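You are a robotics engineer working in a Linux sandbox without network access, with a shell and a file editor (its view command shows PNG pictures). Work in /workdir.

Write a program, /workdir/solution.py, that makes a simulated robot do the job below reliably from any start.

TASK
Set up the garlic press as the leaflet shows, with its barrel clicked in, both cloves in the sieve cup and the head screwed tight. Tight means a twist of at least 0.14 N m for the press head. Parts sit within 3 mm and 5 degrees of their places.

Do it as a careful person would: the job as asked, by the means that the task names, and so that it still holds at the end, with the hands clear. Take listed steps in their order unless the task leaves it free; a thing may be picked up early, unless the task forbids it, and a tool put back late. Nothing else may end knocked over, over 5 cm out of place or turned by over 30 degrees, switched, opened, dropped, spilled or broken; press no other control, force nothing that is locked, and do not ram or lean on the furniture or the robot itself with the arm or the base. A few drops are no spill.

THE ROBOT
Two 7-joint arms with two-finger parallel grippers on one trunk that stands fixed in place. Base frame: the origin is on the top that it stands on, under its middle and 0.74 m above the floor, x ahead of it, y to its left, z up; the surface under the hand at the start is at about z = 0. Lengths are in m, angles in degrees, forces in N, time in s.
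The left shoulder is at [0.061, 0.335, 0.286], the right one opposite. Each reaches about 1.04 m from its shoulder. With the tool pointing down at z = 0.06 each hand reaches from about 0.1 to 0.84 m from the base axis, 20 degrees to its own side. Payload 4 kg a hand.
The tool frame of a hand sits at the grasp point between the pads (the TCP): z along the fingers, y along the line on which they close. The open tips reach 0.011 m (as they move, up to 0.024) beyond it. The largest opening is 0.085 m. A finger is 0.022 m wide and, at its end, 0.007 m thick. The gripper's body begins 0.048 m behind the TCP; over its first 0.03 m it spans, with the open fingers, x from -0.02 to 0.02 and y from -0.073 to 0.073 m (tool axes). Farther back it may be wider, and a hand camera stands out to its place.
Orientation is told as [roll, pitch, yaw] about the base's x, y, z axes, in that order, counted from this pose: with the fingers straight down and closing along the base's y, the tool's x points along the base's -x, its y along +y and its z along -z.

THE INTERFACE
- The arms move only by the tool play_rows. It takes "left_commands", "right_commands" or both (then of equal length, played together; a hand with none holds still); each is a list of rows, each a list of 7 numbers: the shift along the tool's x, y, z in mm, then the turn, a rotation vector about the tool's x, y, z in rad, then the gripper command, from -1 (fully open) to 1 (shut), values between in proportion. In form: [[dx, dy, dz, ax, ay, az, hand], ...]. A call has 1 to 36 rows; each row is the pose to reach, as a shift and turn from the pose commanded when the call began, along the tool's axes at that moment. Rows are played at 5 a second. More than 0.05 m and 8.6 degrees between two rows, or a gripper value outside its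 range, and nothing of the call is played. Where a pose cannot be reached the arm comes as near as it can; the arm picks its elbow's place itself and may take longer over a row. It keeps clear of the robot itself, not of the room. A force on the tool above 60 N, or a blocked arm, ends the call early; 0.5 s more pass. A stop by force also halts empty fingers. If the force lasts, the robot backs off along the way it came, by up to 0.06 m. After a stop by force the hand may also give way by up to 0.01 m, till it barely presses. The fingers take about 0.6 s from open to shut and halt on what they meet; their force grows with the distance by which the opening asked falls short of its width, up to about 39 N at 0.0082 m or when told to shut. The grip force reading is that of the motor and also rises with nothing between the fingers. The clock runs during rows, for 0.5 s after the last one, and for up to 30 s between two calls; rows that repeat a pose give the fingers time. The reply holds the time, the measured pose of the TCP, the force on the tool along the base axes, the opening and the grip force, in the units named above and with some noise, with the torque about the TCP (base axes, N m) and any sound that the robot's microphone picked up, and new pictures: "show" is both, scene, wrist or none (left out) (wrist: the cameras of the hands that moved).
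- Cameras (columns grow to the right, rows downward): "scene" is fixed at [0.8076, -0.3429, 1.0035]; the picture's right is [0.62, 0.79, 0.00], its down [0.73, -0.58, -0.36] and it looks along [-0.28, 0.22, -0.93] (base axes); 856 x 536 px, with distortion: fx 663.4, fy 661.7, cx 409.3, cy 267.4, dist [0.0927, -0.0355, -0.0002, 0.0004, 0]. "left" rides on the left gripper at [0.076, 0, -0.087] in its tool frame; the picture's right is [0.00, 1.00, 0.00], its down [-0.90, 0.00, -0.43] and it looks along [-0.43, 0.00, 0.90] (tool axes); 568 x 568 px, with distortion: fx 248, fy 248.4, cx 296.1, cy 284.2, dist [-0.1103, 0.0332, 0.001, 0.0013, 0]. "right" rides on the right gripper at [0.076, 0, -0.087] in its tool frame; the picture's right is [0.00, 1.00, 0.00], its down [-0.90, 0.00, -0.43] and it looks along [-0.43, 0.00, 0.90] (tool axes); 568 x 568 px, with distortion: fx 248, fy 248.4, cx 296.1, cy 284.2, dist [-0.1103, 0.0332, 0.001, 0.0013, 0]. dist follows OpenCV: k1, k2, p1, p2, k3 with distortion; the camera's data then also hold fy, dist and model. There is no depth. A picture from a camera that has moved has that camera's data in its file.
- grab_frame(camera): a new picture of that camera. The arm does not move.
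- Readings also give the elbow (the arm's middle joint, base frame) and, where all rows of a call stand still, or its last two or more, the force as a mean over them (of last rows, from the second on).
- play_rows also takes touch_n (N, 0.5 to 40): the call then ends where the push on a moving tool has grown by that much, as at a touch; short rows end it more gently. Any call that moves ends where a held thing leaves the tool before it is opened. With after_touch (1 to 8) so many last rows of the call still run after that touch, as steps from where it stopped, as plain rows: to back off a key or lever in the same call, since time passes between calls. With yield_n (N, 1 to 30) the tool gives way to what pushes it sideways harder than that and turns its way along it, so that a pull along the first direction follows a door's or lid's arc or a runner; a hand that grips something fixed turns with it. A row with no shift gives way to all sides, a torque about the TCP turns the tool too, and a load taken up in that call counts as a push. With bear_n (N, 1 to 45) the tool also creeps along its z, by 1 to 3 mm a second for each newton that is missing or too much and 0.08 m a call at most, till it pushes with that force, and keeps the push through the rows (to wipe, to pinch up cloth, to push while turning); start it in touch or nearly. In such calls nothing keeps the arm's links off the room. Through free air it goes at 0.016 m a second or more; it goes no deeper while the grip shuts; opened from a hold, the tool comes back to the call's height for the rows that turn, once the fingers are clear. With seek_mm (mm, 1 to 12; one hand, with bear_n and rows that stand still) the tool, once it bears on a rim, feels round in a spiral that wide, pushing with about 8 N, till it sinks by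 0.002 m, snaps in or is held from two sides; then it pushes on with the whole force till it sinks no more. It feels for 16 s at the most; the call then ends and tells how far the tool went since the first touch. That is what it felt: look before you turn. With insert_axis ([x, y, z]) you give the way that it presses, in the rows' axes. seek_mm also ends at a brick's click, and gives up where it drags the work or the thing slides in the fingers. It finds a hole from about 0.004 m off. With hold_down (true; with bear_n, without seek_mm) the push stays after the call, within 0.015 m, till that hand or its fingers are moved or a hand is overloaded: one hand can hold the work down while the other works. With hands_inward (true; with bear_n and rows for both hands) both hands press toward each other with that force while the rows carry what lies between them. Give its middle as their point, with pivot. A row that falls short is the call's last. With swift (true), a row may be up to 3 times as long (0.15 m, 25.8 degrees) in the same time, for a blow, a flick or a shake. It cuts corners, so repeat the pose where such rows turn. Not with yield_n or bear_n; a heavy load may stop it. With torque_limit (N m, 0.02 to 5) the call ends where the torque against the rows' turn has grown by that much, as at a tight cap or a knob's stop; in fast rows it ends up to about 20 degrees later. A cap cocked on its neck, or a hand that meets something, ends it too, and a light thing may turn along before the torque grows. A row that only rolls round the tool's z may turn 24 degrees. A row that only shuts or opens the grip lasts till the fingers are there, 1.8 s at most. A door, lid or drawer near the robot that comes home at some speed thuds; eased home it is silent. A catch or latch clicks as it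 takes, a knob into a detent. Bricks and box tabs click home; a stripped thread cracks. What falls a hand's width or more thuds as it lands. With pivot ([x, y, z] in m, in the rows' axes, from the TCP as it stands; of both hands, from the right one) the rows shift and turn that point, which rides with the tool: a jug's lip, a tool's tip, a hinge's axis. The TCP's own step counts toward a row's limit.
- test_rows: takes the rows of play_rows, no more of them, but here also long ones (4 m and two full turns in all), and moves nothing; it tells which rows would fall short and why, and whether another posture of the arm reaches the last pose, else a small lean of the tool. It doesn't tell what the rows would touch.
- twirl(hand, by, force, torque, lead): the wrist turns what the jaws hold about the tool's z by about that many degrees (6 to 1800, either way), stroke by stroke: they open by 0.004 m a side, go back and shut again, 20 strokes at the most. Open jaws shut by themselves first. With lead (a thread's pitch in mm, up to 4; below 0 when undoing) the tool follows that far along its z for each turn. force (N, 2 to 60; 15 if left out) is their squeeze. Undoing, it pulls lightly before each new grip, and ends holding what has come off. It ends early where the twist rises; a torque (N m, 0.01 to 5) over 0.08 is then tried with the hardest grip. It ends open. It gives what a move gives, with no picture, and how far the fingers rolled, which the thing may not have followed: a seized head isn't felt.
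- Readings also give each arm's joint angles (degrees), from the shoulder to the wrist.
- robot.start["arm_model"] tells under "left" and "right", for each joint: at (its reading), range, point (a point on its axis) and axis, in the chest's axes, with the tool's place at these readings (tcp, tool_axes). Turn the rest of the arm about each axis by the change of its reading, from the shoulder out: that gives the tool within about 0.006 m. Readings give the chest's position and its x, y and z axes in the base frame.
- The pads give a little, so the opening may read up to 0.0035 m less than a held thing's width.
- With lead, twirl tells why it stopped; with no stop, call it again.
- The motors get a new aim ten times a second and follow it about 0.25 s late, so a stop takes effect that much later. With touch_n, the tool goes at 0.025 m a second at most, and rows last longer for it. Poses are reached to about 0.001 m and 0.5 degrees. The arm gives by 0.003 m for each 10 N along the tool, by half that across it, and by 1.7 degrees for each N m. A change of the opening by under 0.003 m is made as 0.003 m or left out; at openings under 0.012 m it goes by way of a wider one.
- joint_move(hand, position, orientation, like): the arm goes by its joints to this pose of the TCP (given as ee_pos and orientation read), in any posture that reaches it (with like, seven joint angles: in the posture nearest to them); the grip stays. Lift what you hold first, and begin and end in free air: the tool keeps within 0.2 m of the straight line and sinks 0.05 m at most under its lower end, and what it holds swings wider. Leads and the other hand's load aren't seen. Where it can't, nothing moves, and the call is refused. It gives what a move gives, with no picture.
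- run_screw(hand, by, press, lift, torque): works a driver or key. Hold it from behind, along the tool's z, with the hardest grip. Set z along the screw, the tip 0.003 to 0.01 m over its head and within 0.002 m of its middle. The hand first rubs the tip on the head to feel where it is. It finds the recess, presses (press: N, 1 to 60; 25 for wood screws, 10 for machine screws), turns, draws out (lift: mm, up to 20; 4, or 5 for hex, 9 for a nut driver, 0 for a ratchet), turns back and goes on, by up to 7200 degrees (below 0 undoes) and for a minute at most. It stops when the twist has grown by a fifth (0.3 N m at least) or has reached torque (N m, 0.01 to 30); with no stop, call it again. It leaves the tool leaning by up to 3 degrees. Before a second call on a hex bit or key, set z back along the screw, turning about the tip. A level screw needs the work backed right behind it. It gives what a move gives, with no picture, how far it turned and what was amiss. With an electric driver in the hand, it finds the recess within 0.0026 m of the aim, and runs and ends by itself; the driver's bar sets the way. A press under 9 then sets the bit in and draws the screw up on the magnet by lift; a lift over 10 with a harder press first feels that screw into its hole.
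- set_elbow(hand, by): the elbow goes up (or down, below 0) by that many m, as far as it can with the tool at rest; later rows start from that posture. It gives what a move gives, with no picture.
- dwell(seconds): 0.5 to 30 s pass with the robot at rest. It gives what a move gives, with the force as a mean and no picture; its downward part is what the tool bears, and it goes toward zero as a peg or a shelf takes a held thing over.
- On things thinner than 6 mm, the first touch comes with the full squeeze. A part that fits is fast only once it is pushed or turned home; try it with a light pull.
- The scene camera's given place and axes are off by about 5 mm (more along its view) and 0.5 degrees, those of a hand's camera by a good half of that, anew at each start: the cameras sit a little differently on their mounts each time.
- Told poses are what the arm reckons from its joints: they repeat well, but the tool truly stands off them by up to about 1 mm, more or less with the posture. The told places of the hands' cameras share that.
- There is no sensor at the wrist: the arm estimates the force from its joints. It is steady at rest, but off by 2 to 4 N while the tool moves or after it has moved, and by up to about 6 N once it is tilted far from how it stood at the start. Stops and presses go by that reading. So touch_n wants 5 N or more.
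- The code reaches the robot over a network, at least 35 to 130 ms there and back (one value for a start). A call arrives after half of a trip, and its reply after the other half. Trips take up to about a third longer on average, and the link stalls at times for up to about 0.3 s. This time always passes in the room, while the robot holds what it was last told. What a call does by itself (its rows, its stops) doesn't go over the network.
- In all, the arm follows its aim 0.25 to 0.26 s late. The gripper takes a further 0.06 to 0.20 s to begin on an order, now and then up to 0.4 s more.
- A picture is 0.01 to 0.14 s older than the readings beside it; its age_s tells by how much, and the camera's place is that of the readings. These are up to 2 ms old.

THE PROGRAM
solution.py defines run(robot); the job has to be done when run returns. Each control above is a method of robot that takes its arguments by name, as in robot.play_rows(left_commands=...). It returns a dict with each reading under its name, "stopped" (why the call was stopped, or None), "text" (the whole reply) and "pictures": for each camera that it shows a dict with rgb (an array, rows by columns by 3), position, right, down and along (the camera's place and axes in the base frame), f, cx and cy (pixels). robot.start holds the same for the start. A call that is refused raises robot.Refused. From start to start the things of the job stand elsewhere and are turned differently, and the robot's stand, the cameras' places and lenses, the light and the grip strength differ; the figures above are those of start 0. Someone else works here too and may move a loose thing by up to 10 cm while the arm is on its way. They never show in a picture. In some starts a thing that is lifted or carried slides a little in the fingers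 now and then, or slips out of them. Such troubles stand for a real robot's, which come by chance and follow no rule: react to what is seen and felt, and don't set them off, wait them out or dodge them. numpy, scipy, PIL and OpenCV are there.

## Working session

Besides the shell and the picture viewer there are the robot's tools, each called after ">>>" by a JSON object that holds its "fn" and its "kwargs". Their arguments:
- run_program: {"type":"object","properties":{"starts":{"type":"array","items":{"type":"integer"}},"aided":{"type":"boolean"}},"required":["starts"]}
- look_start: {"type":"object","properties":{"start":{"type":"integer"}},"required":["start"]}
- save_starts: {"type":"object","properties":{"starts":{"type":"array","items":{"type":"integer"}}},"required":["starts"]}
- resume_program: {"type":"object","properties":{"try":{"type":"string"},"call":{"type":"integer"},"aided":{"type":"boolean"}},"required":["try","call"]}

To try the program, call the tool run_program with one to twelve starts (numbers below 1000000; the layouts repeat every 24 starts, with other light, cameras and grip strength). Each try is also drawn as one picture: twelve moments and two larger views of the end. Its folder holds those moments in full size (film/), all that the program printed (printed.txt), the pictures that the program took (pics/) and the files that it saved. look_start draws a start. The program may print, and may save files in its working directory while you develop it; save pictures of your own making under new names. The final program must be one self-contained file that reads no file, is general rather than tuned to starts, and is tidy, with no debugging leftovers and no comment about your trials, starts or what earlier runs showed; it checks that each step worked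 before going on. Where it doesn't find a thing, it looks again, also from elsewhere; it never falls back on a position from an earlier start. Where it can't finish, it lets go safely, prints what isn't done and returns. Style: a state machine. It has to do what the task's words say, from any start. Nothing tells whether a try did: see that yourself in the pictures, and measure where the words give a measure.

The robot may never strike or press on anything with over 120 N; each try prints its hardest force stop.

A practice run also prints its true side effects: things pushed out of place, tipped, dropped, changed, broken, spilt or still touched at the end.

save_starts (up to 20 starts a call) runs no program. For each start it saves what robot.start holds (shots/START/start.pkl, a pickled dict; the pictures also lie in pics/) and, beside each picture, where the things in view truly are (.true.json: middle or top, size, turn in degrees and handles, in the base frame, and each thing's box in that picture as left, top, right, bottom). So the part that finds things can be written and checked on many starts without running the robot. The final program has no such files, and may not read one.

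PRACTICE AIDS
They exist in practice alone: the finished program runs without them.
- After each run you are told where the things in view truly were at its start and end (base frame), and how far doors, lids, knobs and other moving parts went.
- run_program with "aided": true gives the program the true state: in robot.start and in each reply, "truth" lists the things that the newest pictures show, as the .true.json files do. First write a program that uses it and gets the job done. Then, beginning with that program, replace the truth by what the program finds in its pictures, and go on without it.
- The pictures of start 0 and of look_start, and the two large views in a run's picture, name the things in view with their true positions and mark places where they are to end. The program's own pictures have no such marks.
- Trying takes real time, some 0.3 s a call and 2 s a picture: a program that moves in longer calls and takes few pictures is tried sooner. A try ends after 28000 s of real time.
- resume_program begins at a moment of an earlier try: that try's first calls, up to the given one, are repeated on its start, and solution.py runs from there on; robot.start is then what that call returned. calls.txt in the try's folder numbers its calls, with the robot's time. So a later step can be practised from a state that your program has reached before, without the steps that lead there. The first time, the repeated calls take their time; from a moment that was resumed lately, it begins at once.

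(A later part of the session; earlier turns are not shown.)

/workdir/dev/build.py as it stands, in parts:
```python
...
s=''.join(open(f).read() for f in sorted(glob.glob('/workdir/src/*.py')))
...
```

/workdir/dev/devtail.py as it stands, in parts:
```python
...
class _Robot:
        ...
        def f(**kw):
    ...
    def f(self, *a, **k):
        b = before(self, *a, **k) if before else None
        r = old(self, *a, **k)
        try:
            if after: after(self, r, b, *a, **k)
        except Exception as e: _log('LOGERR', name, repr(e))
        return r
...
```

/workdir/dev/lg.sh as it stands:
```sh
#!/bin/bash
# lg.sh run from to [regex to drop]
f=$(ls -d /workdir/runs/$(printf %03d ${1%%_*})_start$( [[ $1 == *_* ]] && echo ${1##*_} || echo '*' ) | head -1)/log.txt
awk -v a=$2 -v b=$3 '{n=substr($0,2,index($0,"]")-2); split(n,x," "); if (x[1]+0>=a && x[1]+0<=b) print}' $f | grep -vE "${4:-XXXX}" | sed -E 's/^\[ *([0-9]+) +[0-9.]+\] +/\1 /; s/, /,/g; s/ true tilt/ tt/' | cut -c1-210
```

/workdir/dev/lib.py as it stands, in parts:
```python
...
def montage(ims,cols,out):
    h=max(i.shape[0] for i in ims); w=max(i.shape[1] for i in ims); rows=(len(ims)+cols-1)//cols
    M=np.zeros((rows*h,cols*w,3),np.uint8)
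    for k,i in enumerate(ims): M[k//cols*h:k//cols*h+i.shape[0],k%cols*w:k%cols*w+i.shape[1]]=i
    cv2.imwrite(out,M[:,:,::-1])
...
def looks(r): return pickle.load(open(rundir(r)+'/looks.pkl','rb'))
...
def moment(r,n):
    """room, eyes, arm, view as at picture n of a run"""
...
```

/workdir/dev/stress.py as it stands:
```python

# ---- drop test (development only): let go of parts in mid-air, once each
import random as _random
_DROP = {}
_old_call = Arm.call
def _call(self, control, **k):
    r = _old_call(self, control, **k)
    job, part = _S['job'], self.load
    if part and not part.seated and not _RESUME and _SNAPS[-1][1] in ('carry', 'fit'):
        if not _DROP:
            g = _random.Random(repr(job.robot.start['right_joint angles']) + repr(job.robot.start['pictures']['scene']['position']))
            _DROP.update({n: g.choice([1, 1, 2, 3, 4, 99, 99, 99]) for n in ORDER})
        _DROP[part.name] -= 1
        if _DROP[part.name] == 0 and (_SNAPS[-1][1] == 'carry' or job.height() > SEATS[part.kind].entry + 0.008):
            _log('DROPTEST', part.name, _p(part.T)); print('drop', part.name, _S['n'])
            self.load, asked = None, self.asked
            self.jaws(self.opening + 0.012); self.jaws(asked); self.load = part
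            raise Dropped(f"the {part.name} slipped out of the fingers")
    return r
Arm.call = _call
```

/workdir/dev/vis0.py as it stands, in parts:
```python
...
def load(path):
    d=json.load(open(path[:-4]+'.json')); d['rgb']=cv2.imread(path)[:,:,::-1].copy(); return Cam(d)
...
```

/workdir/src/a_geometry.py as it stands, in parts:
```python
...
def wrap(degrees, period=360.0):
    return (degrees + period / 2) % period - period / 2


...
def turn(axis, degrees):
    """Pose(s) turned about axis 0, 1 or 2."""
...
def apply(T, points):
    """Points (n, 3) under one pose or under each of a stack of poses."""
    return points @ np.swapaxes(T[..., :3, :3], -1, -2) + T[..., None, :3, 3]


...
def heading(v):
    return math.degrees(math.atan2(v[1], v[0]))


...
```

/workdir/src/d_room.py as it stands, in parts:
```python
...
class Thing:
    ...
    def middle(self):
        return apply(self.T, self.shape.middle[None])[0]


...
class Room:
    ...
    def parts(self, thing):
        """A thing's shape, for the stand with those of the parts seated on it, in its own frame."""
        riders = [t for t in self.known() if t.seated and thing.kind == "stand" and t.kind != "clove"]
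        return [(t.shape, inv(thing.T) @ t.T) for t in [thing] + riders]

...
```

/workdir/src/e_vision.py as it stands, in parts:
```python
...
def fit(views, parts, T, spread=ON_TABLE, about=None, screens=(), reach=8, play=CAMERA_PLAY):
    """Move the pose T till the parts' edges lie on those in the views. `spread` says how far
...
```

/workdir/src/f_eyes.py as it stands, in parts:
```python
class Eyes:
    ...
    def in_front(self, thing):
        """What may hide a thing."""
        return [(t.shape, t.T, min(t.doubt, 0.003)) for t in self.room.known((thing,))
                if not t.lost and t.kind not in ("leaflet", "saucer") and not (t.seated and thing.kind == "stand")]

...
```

```bash
cd /workdir && grep -n "clove" runs/037_start23/log.txt | cut -c1-170 | awk 'NR<=26' ; cat dev/show.py | head -30
```

```text
16:[  6   12.2]       search first clove m0.71 s1.00 M4.3 (273.2,-52.9,11.2) lean0.0 yaw-45.5  ERR[ 9.2 -3.9  0.2] true tilt9 yaw45.0
17:[  6   12.2]       search second clove m0.60 s1.00 M3.1 (241.5,-74.9,11.2) lean0.0 yaw-76.2  ERR[ 8.5 -3.9  0.2] true tilt9 yaw29.0
33:[ 14   47.1]       follow first clove False m0.27 s1.00 M0.1 (267.1,-46.8,11.2) lean0.0 yaw-45.8 d27.3   ERR[3.1 2.2 0.2] true tilt9 yaw45.0
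34:[ 14   47.1]       search first clove LOST
84:[ 38   86.2]       follow second clove False m0.16 s1.00 M-0.5 (239.1,-68.8,11.2) lean0.0 yaw-76.9 d2.2   ERR[6.1 2.2 0.2] true tilt9 yaw29.0
85:[ 38   86.2]       search second clove m0.69 s1.00 M2.8 (258.4,-44.9,11.2) lean0.0 yaw137.9  ERR[-5.6  4.1  0.2] true tilt9 yaw45.0
125:[ 56  119.6]       search first clove LOST
178:[ 82  167.5]       follow second clove False m0.40 s1.00 M0.7 (258.3,-47.5,11.2) lean0.0 yaw134.7 d2.3   ERR[-5.7  1.5  0.2] true tilt9 yaw45.0
180:[ 82  167.5]       search second clove m0.71 s1.00 M2.4 (230.2,-73.1,11.2) lean0.0 yaw-75.0  ERR[-2.8 -2.1  0.2] true tilt9 yaw29.0
274:[132  241.8] STATE INSPECT second clove
278:[134  244.8]       search second clove m0.84 s1.00 M2.6 (261.7,-51.3,11.2) lean0.0 yaw-52.6  ERR[-2.3 -2.3  0.2] true tilt9 yaw45.0
279:[134  244.8] STATE PLAN second clove
280:[134  244.8] TROUBLE plan Trouble('there is no way to take the second clove')
281:[134  244.8] STATE RECOVER second clove
283:[135  252.3] STATE NEXT second clove
284:[135  252.3] STATE INSPECT second clove
288:[137  255.0]       search second clove m0.78 s1.00 M1.8 (231.4,-73.1,11.2) lean0.0 yaw-65.3  ERR[-1.6 -2.1  0.2] true tilt9 yaw29.0
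289:[137  255.0] STATE PLAN second clove
290:[137  255.0] TROUBLE plan Trouble('there is no way to take the second clove')
291:[137  255.0] STATE RECOVER second clove
293:[138  261.1] STATE NEXT second clove
294:[138  261.1] STATE INSPECT second clove
298:[140  263.6]       search second clove m0.77 s1.00 M2.3 (262.0,-51.8,11.2) lean0.0 yaw-56.1  ERR[-2.  -2.8  0.2] true tilt9 yaw45.0
299:[140  263.6] STATE PLAN second clove
300:[140  263.6] TROUBLE plan Trouble('there is no way to take the second clove')
301:[140  263.6] STATE RECOVER second clove
from lib import *
# show.py run  n:thing ...   -> tmp/m.png (raw | fit)
ims=[]
for a in sys.argv[2:]:
    n,name=a.split(':'); room,eyes,arm,v=moment(sys.argv[1],int(n))
    if not name: ims+=[cv2.resize(v.rgb.astype(np.uint8),(400,400) if arm else (400,250)),cv2.resize(classmap(v),(400,400) if arm else (400,250))]; continue
    t=[t for k,t in room.things.items() if k.startswith(name)][0]
    if arm and arm.load is t:
        try: eyes.in_hand(v,arm)
        except Trouble as e: print(e)
        f=fit([v],[(t.shape,FLAT)],t.T,np.full(6,1e-5),screens=eyes.in_front(t),reach=2)[0]
    else: f=fit([v],room.parts(t),t.T,screens=eyes.in_front(t),reach=8)[0]
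    print(a,f'm{f.match:.2f} s{f.seen:.2f} M{f.merit:.1f}',np.round(1000*f.T[:3,3],1))
    ims+=showfit(v,room.parts(t),f.T,eyes.in_front(t))
montage(ims,4,'/workdir/tmp/m.png')
```

```bash
cd /workdir && dev/lg.sh 37_23 134 134; dev/py dev/show.py 37_23 134:second 134:saucer 134: 137: ; cat src/e_vision.py | sed -n '/^class View/,/^def fit/p'
```

```text
134 pic right
134 follow stand None m0.00 s0.00 M0.0 (454.5,-178.7,0.0) lean0.0 yaw57.1 d1.2   ERR[-2.5 -0.7  0. ] tt0 yaw-123.0
134 search second clove m0.84 s1.00 M2.6 (261.7,-51.3,11.2) lean0.0 yaw-52.6  ERR[-2.3 -2.3  0.2] tt9 yaw45.0
134 STATE PLAN second clove
134 TROUBLE plan Trouble('there is no way to take the second clove')
134 STATE RECOVER second clove
134:second m0.71 s1.00 M1.7 [230.3 -72.8  11.2]
134:saucer m0.64 s1.00 M2.4 [248.6 -61.    0. ]
class View:
    """A picture with its camera's place and lens, and with its colours told from the table's."""

    CELL = 4
    FAINT = 0.03

    def __init__(self, picture, T, screens):
        self.T, self.screens = T, []
        self.error = 0.0        # how far (m) a place seen 1 m away may be off
        self.focal = np.array([picture["f"], picture.get("fy", picture["f"])])
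        self.centre = np.array([picture["cx"], picture["cy"]])
        self.bend = np.array(picture.get("dist", np.zeros(5)), float)
        self.rgb = picture["rgb"].astype(np.float32)
        self.size = np.array(self.rgb.shape[1::-1])
        cells = np.stack(np.meshgrid(*(np.arange(0, n, self.CELL) + 1.5 for n in self.size)), -1)
        self.spots = self.ground(cells.reshape(-1, 2)).reshape(cells.shape[:2] + (3,))
        self.free = np.ones(cells.shape[:2], bool)
        for screen in screens:
            self.screen(*screen)
        red, green, blue = np.log(cv2.GaussianBlur(self.rgb, (0, 0), 1.0) + 8).transpose(2, 0, 1)
        tone = np.dstack([(red + green + blue) / 3, red - green, green - blue])
        light, warm, yellow = (tone - self.table_tone(tone[1::self.CELL, 1::self.CELL])).transpose(2, 0, 1)
        green = ramp(warm, -0.07, -0.14) * ramp(yellow - warm, -0.02, 0.06) * ramp(light, -0.1, -0.3)
        brass = ramp(yellow, 0.25, 0.45) * ramp(warm, 0.04, 0.12)
        olive = ramp(yellow, 0.04, 0.1) * ramp(warm, 0.03, -0.01) * (1 - green)
        pale = ramp(yellow, -0.04, -0.09) * ramp(warm, -0.2, -0.13) * (1 - green)
        dark = ramp(light, -0.45, -0.7) * (1 - green) * (1 - brass)
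        self.tints = {"green": green, "brass": brass, "pale": pale, "steel": np.maximum(pale, dark),
                      "olive": olive, "garlic": olive * ramp(light, -0.9, -0.6)}
        red, green, blue = np.log(cv2.GaussianBlur(self.rgb, (0, 0), 0.7) + 30).transpose(2, 0, 1)
        self.detail = np.dstack([(red + green + blue) / 3, red - green, green - blue])
        self.table = ramp(np.hypot(warm, yellow), 0.12, 0.06) * ramp(light, -1.2, -0.8)

    def screen(self, *screen):
        """Take note of something that stands before the table."""
        self.screens.append(screen)
        self.free[self.free] = ~hidden(self.spots[self.free], self.T[:3, 3], [screen])

    def table_tone(self, tone):
        """The commonest colour of what lies flat before the robot."""
        ahead = np.all(np.abs(self.spots[..., :2] - (0.45, 0)) < (0.5, 0.4), -1)
        tones = tone[self.free & ahead] if np.sum(self.free & ahead) > 200 else tone.reshape(-1, 3)
        tones = tones[(tones[:, 1] > -0.03) & (tones[:, 2] > 0)]
        return np.median(tones, 0)

    def project(self, points, T=None):
        T = self.T if T is None else T
        local = (points - T[:3, 3]) @ T[:3, :3]
        x, y = np.moveaxis(local[..., :2] / np.maximum(local[..., 2:], 1e-4), -1, 0)
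        k1, k2, p1, p2, k3 = self.bend
        r = np.minimum(x * x + y * y, 6)
        radial = 1 + r * (k1 + r * (k2 + r * k3))
        return self.centre + self.focal * np.stack([x * radial + 2 * p1 * x * y + p2 * (r + 2 * x * x),
                                                    y * radial + 2 * p2 * x * y + p1 * (r + 2 * y * y)], -1)

    def ground(self, pixels, height=0.0):
        """Where the rays of pixels meet a level plane."""
        flat = cv2.undistortPointsIter(((pixels - self.centre) / self.focal)[:, None], np.eye(3), self.bend,
                                       None, None, (cv2.TERM_CRITERIA_COUNT, 15, 0))[:, 0]
        rays = unit(np.c_[flat, np.ones(len(flat))]) @ self.T[:3, :3].T
        return self.T[:3, 3] + rays * (self.T[2, 3] - height) / np.maximum(-rays[:, 2:], 0.05)

    def frames(self, pixels, border=3):
        return np.all((pixels > border) & (pixels < self.size - 1 - border), -1)

    def open_at(self, pixels):
        """Which pixels lie in the picture and show the table or something on it."""
        cells = np.clip(pixels // self.CELL, 0, np.array(self.free.shape[::-1]) - 1).astype(int)
        return self.frames(pixels) & self.free[cells[..., 1], cells[..., 0]]

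    def shows(self, points, screens=()):
        """Which points lie in the picture with nothing before them."""
        return self.frames(self.project(points)) & ~hidden(points, self.T[:3, 3], [*self.screens, *screens])

    def scale(self, point):
        """Pixels for each metre at a point."""
        return self.focal[0] / np.linalg.norm(point - self.T[:3, 3])

    def across(self, points, directions, T=None):
        """The pixels of edge points and the edges' normals there."""
        pixels = self.project(points, T)
        return pixels, unit(self.project(points + 0.0005 * directions, T) - pixels)[:, ::-1] * [-1, 1]

    def nearest_edges(self, pixels, normals, reach):
        """For each pixel, how far along its normal the likeliest edge lies, and how clear (0 to 1) it is."""
        steps = np.arange(-reach - 1, reach + 1.1, 0.5)
        line = pixels[:, None] + steps[:, None] * normals[:, None]
        beside = 1.2 * normals[:, None, ::-1] * [-1, 1]
        values = sum(sample(self.detail, line + k * beside) for k in (-1, 0, 1)) / 3
        slope = np.linalg.norm(values[:, 2:] - values[:, :-2], axis=2)
        before, here, after = slope[:, :-2], slope[:, 1:-1], slope[:, 2:]
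        aligned = ramp(np.sum(unit(sample(self.grain(1), line[:, 2:-2])) * doubled(normals)[:, None], 2), 0.5, 0.85)
        clear = here ** 2 / (here ** 2 + self.FAINT ** 2) * ((here >= before) & (here > after)) * aligned
        best = np.arange(len(pixels)), np.argmax(clear * here ** 0.25 * np.exp(-(steps[2:-2] / reach) ** 2), 1)
        between_steps = 0.25 * (after - before)[best] / np.maximum((2 * here - before - after)[best], 1e-6)
        return steps[2:-2][best[1]] + np.clip(between_steps, -0.25, 0.25), clear[best]

    @lru_cache(8)
    def grain(self, blur):
        """The edges at a coarseness: their clearness times the cosine and sine of twice their angle."""
        smooth = cv2.GaussianBlur(self.detail, (0, 0), blur / 2)
        dx, dy = (cv2.Sobel(smooth, -1, *order, scale=max(1, blur / 2) / 8) for order in ((1, 0), (0, 1)))
        edges = doubled(np.stack([dx, dy], -1)).sum(2)
        return edges / (np.linalg.norm(edges, axis=2, keepdims=True) + (1.5 * self.FAINT) ** 2)


# ----------------------------------------------------------------------------
# Measuring and finding things
# ----------------------------------------------------------------------------

Fit = namedtuple("Fit", "T match seen merit")
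ON_TABLE = np.array([0.02, 0.02, 0, 0, 0, 0.3])
CAMERA_PLAY = np.array([0.0004, 0.0004, 0.0004, 0.001, 0.001, 0.001])


def outline(view, parts, T, screens=()):
    """The edges of rigidly joined parts, given as (shape, pose), that a view shows: points and
    directions in the frame T, and what share of the edges facing the camera they are."""
    eye = apply(inv(T), view.T[None, :3, 3])[0]
    spacing = max(3 / view.scale(T[:3, 3]), parts[0][0].radius / 40)
    lines = []
    for number, (shape, at) in enumerate(parts):
        points, directions = shape.edges(apply(inv(at), eye[None])[0], spacing)
        points = apply(at, points)
        seen = ~hidden(points, eye, [(*part, 0.0) for part in parts[:number] + parts[number + 1:]])
        lines.append((points[seen], directions[seen] @ at[:3, :3].T))
    points, directions = (np.vstack(column) for column in zip(*lines))
    seen = view.shows(apply(T, points), screens)
    return points[seen], directions[seen], np.average(seen, weights=np.linalg.norm(directions, axis=1)), spacing


def fit(views, parts, T, spread=ON_TABLE, about=None, screens=(), reach=8, play=CAMERA_PLAY):
```

View /workdir/tmp/m.png

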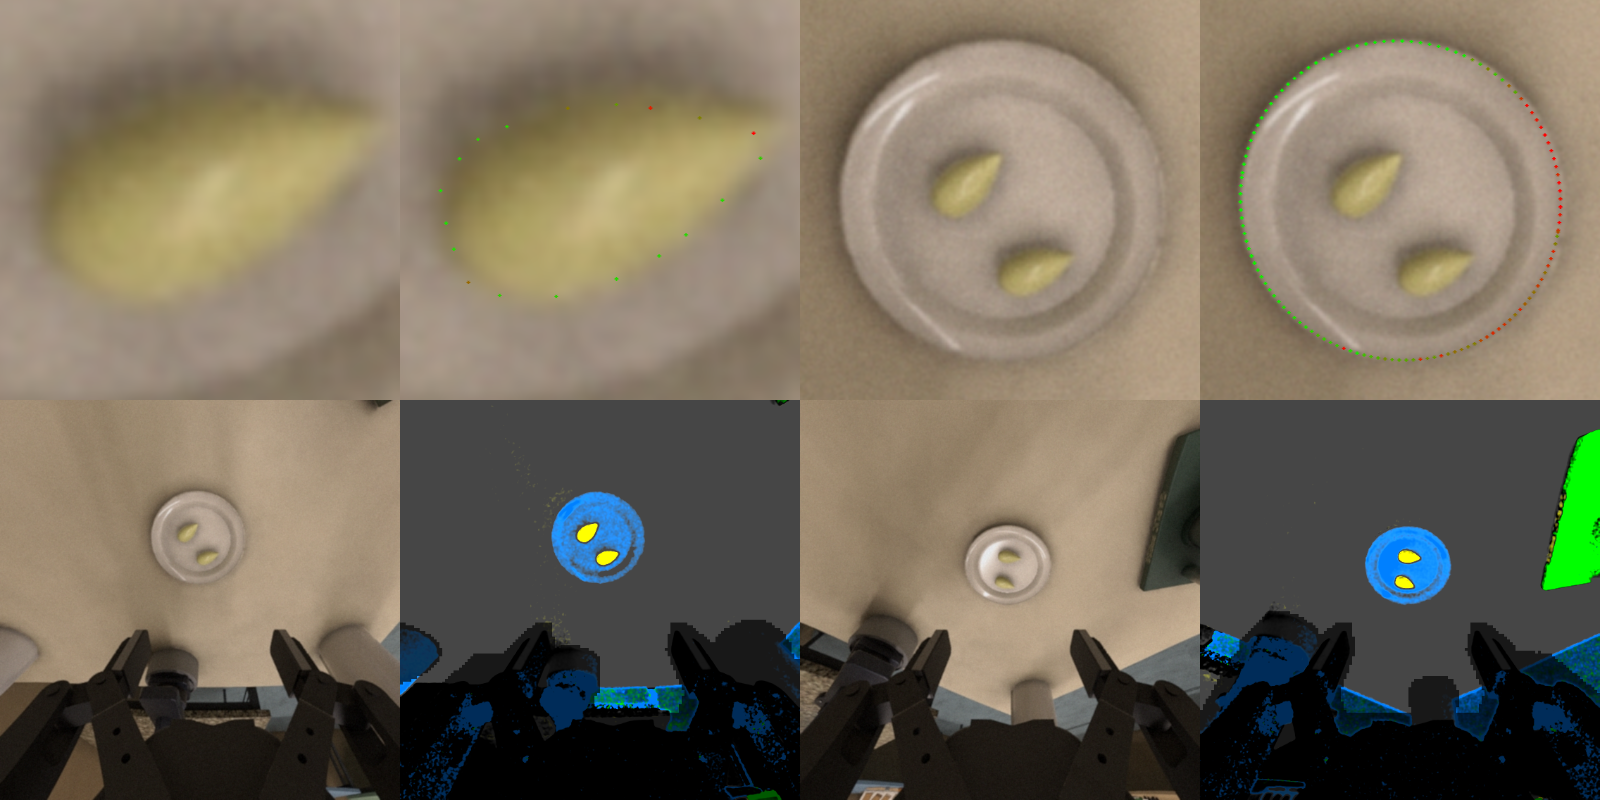

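```bash
cd /workdir && cat > dev/pics.py <<'E'
import sys, glob, cv2, numpy as np
# pics.py RUN_START n n n ... -> tmp/m.png : the program's pictures by log number (centre crop with :c)
from lib import *
ims = []
for a in sys.argv[2:]:
    room, eyes, arm, v = moment(sys.argv[1], int(a.split(':')[0]))
    im = v.rgb.astype(np.uint8)
    if arm: im = im[20:400, 100:480]
    ims.append(cv2.resize(im, (330, 330)))
montage(ims, 4, '/workdir/tmp/m.png')
E
grep -E "DROPTEST|STATE (CHECK|SEARCH)|measure|TROUBLE" runs/037_start21/log.txt | cut -c1-150 | head -32; grep -E "catch cup" runs/037_start21/log.txt | tail -3 | cut -c1-200
```

```text
[ 27   68.5] DROPTEST catch cup (529.2,-8.4,114.3) lean0.3 yaw59.0
[ 29   71.9] TROUBLE carry Dropped('the catch cup slipped out of the fingers')
[ 32   76.2] STATE CHECK catch cup
[ 35   81.5]       measure catch cup ['m0.87 s0.97 M7.2 (0.3,0.5,0.0) lean0.0 yaw0.0']   ERR[0.5 0.4 0. ] true tilt0 yaw-114.0
[ 48  105.1] DROPTEST yoke (537.3,-37.5,115.2) lean0.1 yaw13.0
[ 50  108.2] TROUBLE carry Dropped('the yoke slipped out of the fingers')
[ 53  112.6] STATE CHECK yoke
[ 56  116.7]       measure yoke ['m0.09 s0.96 M-1.2 (2.3,0.1,0.0) lean0.0 yaw-0.9']   ERR[-14.7  50.6  54. ] true tilt12 yaw-170.0
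[ 58  123.4]       measure yoke ['m0.10 s0.94 M-1.1 (2.0,-1.1,0.0) lean0.0 yaw1.3']   ERR[-14.4  50.6  54. ] true tilt12 yaw-170.0
[ 60  131.8]       measure yoke ['m0.06 s0.94 M-1.4 (1.5,0.9,0.0) lean0.0 yaw2.0']   ERR[-14.5  50.4  54. ] true tilt12 yaw-170.0
[ 60  131.8] TROUBLE check Trouble("the yoke doesn't sit where it should")
[ 61  135.0] STATE SEARCH yoke
[ 84  174.9] STATE CHECK yoke
[ 87  179.3]       measure yoke ['m0.68 s0.92 M3.2 (-0.5,-0.3,0.0) lean0.0 yaw0.2']   ERR[0.7 0.5 0. ] true tilt0 yaw-166.0
[100  199.9] DROPTEST barrel (528.4,-9.0,115.2) lean0.1 yaw58.7
[102  203.1] TROUBLE carry Dropped('the barrel slipped out of the fingers')
[106  208.4] STATE CHECK barrel
[109  211.7]       measure barrel ['m0.43 s1.00 M3.5 (-0.7,-1.3,0.0) lean0.0 yaw0.0']   ERR[  0.7   0.1 -11. ] true tilt0 yaw32.0
[111  219.5]       measure barrel ['m0.38 s1.00 M2.6 (1.1,2.8,0.0) lean0.0 yaw0.0']   ERR[  0.5   0.7 -11. ] true tilt0 yaw32.0
[113  225.7]       measure barrel ['m0.35 s1.00 M2.0 (1.2,0.1,0.0) lean0.0 yaw0.0']   ERR[  0.7   0.9 -11. ] true tilt0 yaw32.0
[113  225.7] TROUBLE check Trouble("the barrel doesn't sit where it should")
[114  227.6] STATE SEARCH barrel
[147  288.1] STATE CHECK barrel
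[150  291.1]       measure barrel ['m0.69 s1.00 M8.8 (-0.1,0.1,0.0) lean0.0 yaw0.0']   ERR[ 0.1  0.6 -1. ] true tilt0 yaw75.0
[162  307.6] STATE CHECK barrel
[165  310.7]       measure barrel ['m0.75 s1.00 M9.8 (-0.6,-0.2,0.0) lean0.0 yaw0.0']   ERR[ 0.4  1.  -0. ] true tilt0 yaw75.0
[178  328.1] DROPTEST sieve cup (724.6,-79.5,110.4) lean0.9 yaw-3.2
[180  331.1] TROUBLE carry Dropped('the sieve cup slipped out of the fingers')
[181  332.8] STATE SEARCH sieve cup
[204  380.8] STATE CHECK sieve cup
[207  385.4]       measure sieve cup ['m0.62 s0.96 M3.5 (-0.8,-0.5,0.0) lean0.0 yaw0.0']   ERR[ 0.7  0.4 -0. ] true tilt0 yaw-31.0
[226  415.7] DROPTEST first clove (468.6,-19.2,156.7) lean3.9 yaw157.6
[ 32   76.2] STATE CHECK catch cup
[ 35   81.5]       measure catch cup ['m0.87 s0.97 M7.2 (0.3,0.5,0.0) lean0.0 yaw0.0']   ERR[0.5 0.4 0. ] true tilt0 yaw-114.0
[ 35   81.5] STATE NEXT catch cup
```

```bash
cd /workdir && dev/py dev/pics.py 37_21 35 56 87 109 233 272 > /dev/null 2>&1 || python - <<'E'
import pickle
print([n for n in sorted(pickle.load(open('/workdir/runs/037_start21/looks.pkl','rb'))) if n>226])
E
python - <<'E'
import pickle
L=pickle.load(open('/workdir/runs/037_start21/looks.pkl','rb'))
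for n in sorted(L):
    c=[(t['centre'],t['tilt']) for t in L[n]['truth'] if 'catch' in t['name']]
    if 30<n<90 and c: print(n,c,end=' ')
print([n for n in sorted(pickle.load(open('/workdir/runs/037_start22/looks.pkl','rb'))) if n>145])
E
```

```text
[231, 235, 237, 245, 247, 253, 255, 257, 261, 263, 280, 283, 286, 289, 292, 295, 299, 301, 307, 311, 315]
35 [([0.528, -0.009, 0.031], 0)] 37 [([0.528, -0.009, 0.031], 0)] 41 [([0.528, -0.009, 0.031], 0)] 43 [([0.528, -0.009, 0.031], 0)] 56 [([0.517, 0.03, 0.035], 12)] 58 [([0.517, 0.03, 0.035], 12)] 60 [([0.517, 0.03, 0.035], 12)] 63 [([0.517, 0.03, 0.035], 12)] 65 [([0.517, 0.03, 0.035], 12)] 69 [([0.517, 0.03, 0.035], 12)] 71 [([0.517, 0.03, 0.035], 12)] 78 [([0.517, 0.03, 0.035], 12)] 80 [([0.517, 0.03, 0.035], 12)] 87 [([0.517, 0.03, 0.035], 12)] 89 [([0.517, 0.03, 0.035], 12)] [150, 152, 155, 158]
```

```bash
cd /workdir && dev/py dev/pics.py 37_21 56 87 235 263 && mv tmp/m.png tmp/a.png && dev/py dev/pics.py 37_22 150 152 155 158 && python -c "
import cv2,numpy as np
cv2.imwrite('/workdir/tmp/m.png',np.vstack([cv2.imread('/workdir/tmp/a.png'),cv2.imread('/workdir/tmp/m.png')]))"; dev/lg.sh 37_22 145 158 'pic |follow stand|STATE|joint|play' | cut -c1-150
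```

```text
145 DROPTEST sieve cup (257.7,-7.5,150.1) lean0.0 yaw12.4
147 TROUBLE carry Dropped('the sieve cup slipped out of the fingers')
150 search sieve cup m0.70 s0.88 M1.5 (268.3,32.3,100.0) lean90.0 yaw110.3  ERR[-260.4  117.9   80. ] tt90 yaw3.0
152 search sieve cup m0.62 s0.90 M1.1 (278.1,65.3,100.0) lean90.0 yaw-164.3  ERR[-264.1  124.4   80. ] tt90 yaw3.0
152 TROUBLE plan Trouble('there is no way to take the sieve cup')
155 search sieve cup m0.61 s0.83 M2.9 (518.5,-89.3,20.0) lean90.0 yaw91.4  ERR[-3.1 -2.3  0. ] tt90 yaw3.0
155 TROUBLE inspect Trouble('the sieve cup has moved')
158 search sieve cup m0.47 s0.98 M0.8 (521.0,-87.9,22.7) lean95.0 yaw91.2  ERR[-0.4 -1.   0.8] tt90 yaw3.0
158 TROUBLE plan Trouble('there is no way to take the sieve cup')
```

View /workdir/tmp/m.png

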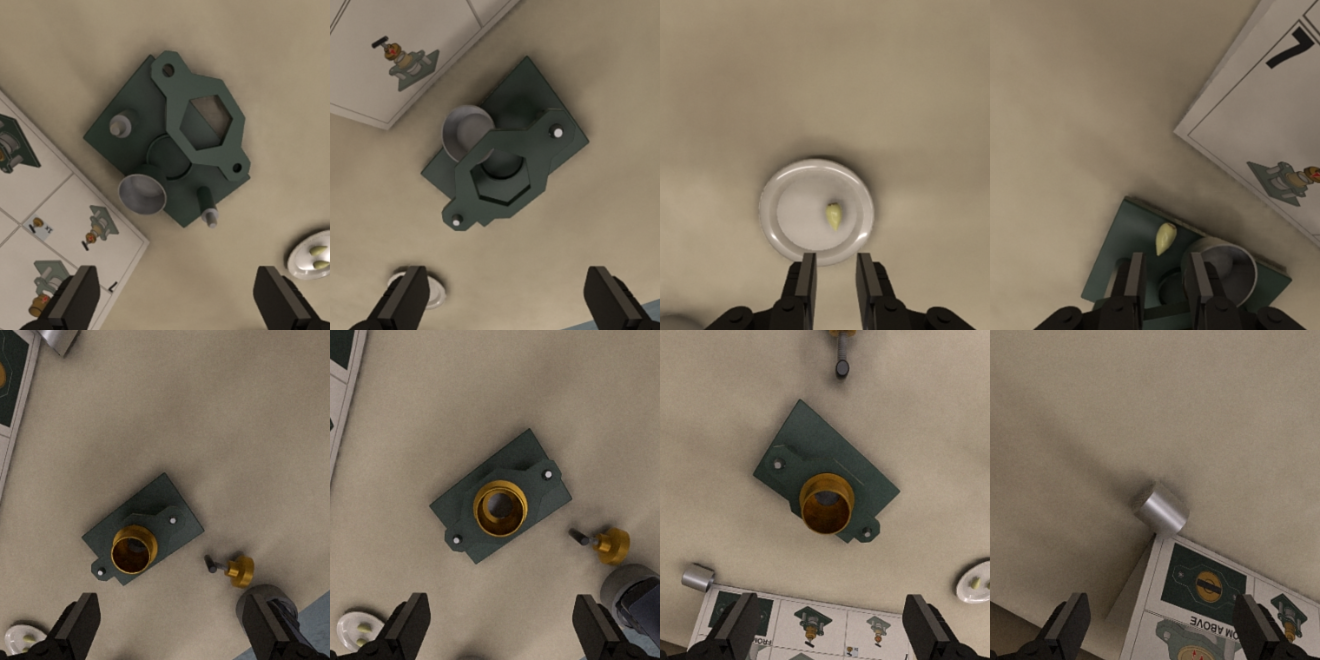

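```bash
cd /workdir
sed -n '/^def fit/,/^def seeds/p' src/e_vision.py; grep -n "def true_pose" -A14 dev/lib.py; cat > dev/t_leaf.py <<'E'
from lib import *
rows=[]
for r in sys.argv[1:]:
    L=looks(r); ns=[n for n in sorted(L) if L[n]['side']!='scene' and L[n]['error']<0.01]
    for n in ns[::2]:
        tr=[t for t in L[n]['truth'] if t['name']=='leaflet']
        if not tr: continue
        room,eyes,arm,v=moment(r,n); t=room.things['leaflet']
        v.screens=[s for s in v.screens if s[0] is not t.shape]
        scale=v.scale(t.middle()); reach=np.clip(scale*(t.doubt+0.003),4,20)
        t0=time.time(); f=fit([v],room.parts(t),t.T,screens=eyes.in_front(t),reach=reach)[0]
        def err(T):
            c=apply(T,t.shape.middle[None])[0]; R=turn(2,-heading(T[:3,0]))[:3,:3]
            return np.r_[(R@(c-tr[0]['centre']))[:2]*1000, wrap(heading(T[:3,0])-tr[0]['yaw'])]
        if f.seen>0.3: print(r,n,f'm{f.match:.2f} s{f.seen:.2f} M{f.merit:.1f} d{t.doubt*1000:.0f}',err(t.T).round(1),err(f.T).round(1),f'{time.time()-t0:.2f}s')
E
dev/py dev/t_leaf.py 37_22 37_21 36_14 35_7 | awk 'NR%2==0' | head -40
```

```text
def fit(views, parts, T, spread=ON_TABLE, about=None, screens=(), reach=8, play=CAMERA_PLAY):
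    """Move the pose T till the parts' edges lie on those in the views. `spread` says how far
    it may go along and about the axes of the frame `about`; `play` says the same of the
    camera on its mount. Returns the fit and the camera's correction."""
    about = shift(*apply(T, parts[0][0].middle[None])[0]) if about is None else about
    limits = np.r_[spread, play]
    unknown = np.flatnonzero(limits)
    x = np.zeros(12)

    def placed(x):
        return about @ twist(x[:6]) @ inv(about) @ T

    slack = max(0.8, 0.0005 * views[0].scale(about[:3, 3])) * (1.4 if parts[0][0].tint == "steel" else 1.0)
    for round_, reach in enumerate(np.maximum(reach * np.array([1, 1, 0.7, 0.45, 0, 0, 0]), slack * np.array([3, 3, 3, 3, 3, 2.5, 2]))):
        if round_ % 3 == 0:
            lines = [outline(view, parts, placed(x), screens) for view in views]
            if min(len(line[0]) for line in lines) < 6:
                return Fit(T, 0.0, 0.0, 0.0), np.eye(4)
        nudged = [x + 1e-5 * np.eye(12)[i] for i in unknown]
        slopes, misses, clear = [], [], []
        for view, (points, directions, _, _) in zip(views, lines):
            now = placed(x)
            pixels, normals = view.across(apply(now, points), directions @ now[:3, :3].T, view.T @ twist(x[6:]))
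            moved = np.array([view.project(apply(placed(y), points), view.T @ twist(y[6:])) for y in nudged])
            slopes.append(np.sum((moved - pixels) * normals, 2).T / 1e-5 * limits[unknown])
            for column, values in zip((misses, clear), view.nearest_edges(pixels, normals, reach)):
                column.append(values)
        slopes, misses, clear = (np.concatenate(column) for column in (slopes, misses, clear))
        step, off = np.zeros(len(unknown)), x[unknown] / limits[unknown]
        for _ in range(4):
            weights = clear / (1 + ((misses - slopes @ step) / (0.35 * reach)) ** 2) ** 2 / reach ** 2
            step = np.linalg.solve((slopes.T * weights) @ slopes + np.eye(len(unknown)), slopes.T @ (weights * misses) - off)
        x[unknown] += step * limits[unknown]
    support = clear * ramp(np.abs(misses), 2 * slack, slack)
    sure = np.linalg.norm(np.vstack([line[1] for line in lines]), axis=1)
    merit = sure @ (support - 0.25) * lines[0][3] / parts[0][0].radius
    return Fit(placed(x), sure @ support / sure.sum(), min(line[2] for line in lines), merit), twist(x[6:])


def seeds(view, shape, area, height, count=4):
22:def true_pose(name,t):
23-    c=np.array(t['centre']); R=turn(2,t['yaw'])
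24-    if name=='head': R=R@turn(1,90)
25-    if 'clove' in name: R=R@turn(2,90)
26-    sh=SHAPES['clove' if 'clove' in name else name]
27-    return shift(*c)@R@shift(*-sh.middle)
28-class FakeRobot:
29-    class Refused(Exception): pass
30-    def __init__(s,st): s.start=st
31-def montage(ims,cols,out):
32-    h=max(i.shape[0] for i in ims); w=max(i.shape[1] for i in ims); rows=(len(ims)+cols-1)//cols
33-    M=np.zeros((rows*h,cols*w,3),np.uint8)
34-    for k,i in enumerate(ims): M[k//cols*h:k//cols*h+i.shape[0],k%cols*w:k%cols*w+i.shape[1]]=i
35-    cv2.imwrite(out,M[:,:,::-1])
36-def classmap(v):
37_22 150 m0.90 s0.37 M1.3 d29 [ 5.6 -3.8 -0.8] [-1.2  2.1 -0.9] 0.11s
37_21 63 m0.51 s0.48 M0.7 d29 [6.1 8.1 0.4] [-2.8  5.   2. ] 0.12s
37_21 118 m0.60 s0.44 M0.8 d29 [6.1 8.1 0.4] [-4.3  6.9  2.2] 0.16s
37_21 165 m0.92 s0.40 M1.5 d29 [6.1 8.1 0.4] [-4.1  2.8  0.5] 0.16s
37_21 198 m0.87 s0.45 M1.5 d29 [6.1 8.1 0.4] [8.6 0.5 0.6] 0.15s
37_21 255 m0.91 s0.35 M1.2 d29 [6.1 8.1 0.4] [-0.7  1.1  0.6] 0.13s
37_21 280 m0.91 s0.32 M1.1 d29 [6.1 8.1 0.4] [7.5 1.1 0.5] 0.20s
37_21 315 m0.60 s0.39 M0.8 d29 [6.1 8.1 0.4] [5.7 6.3 2.9] 0.23s
36_14 250 m0.86 s0.33 M1.1 d28 [-2.3  0.5 -0.1] [-3.1  2.3 -0.1] 0.14s
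```

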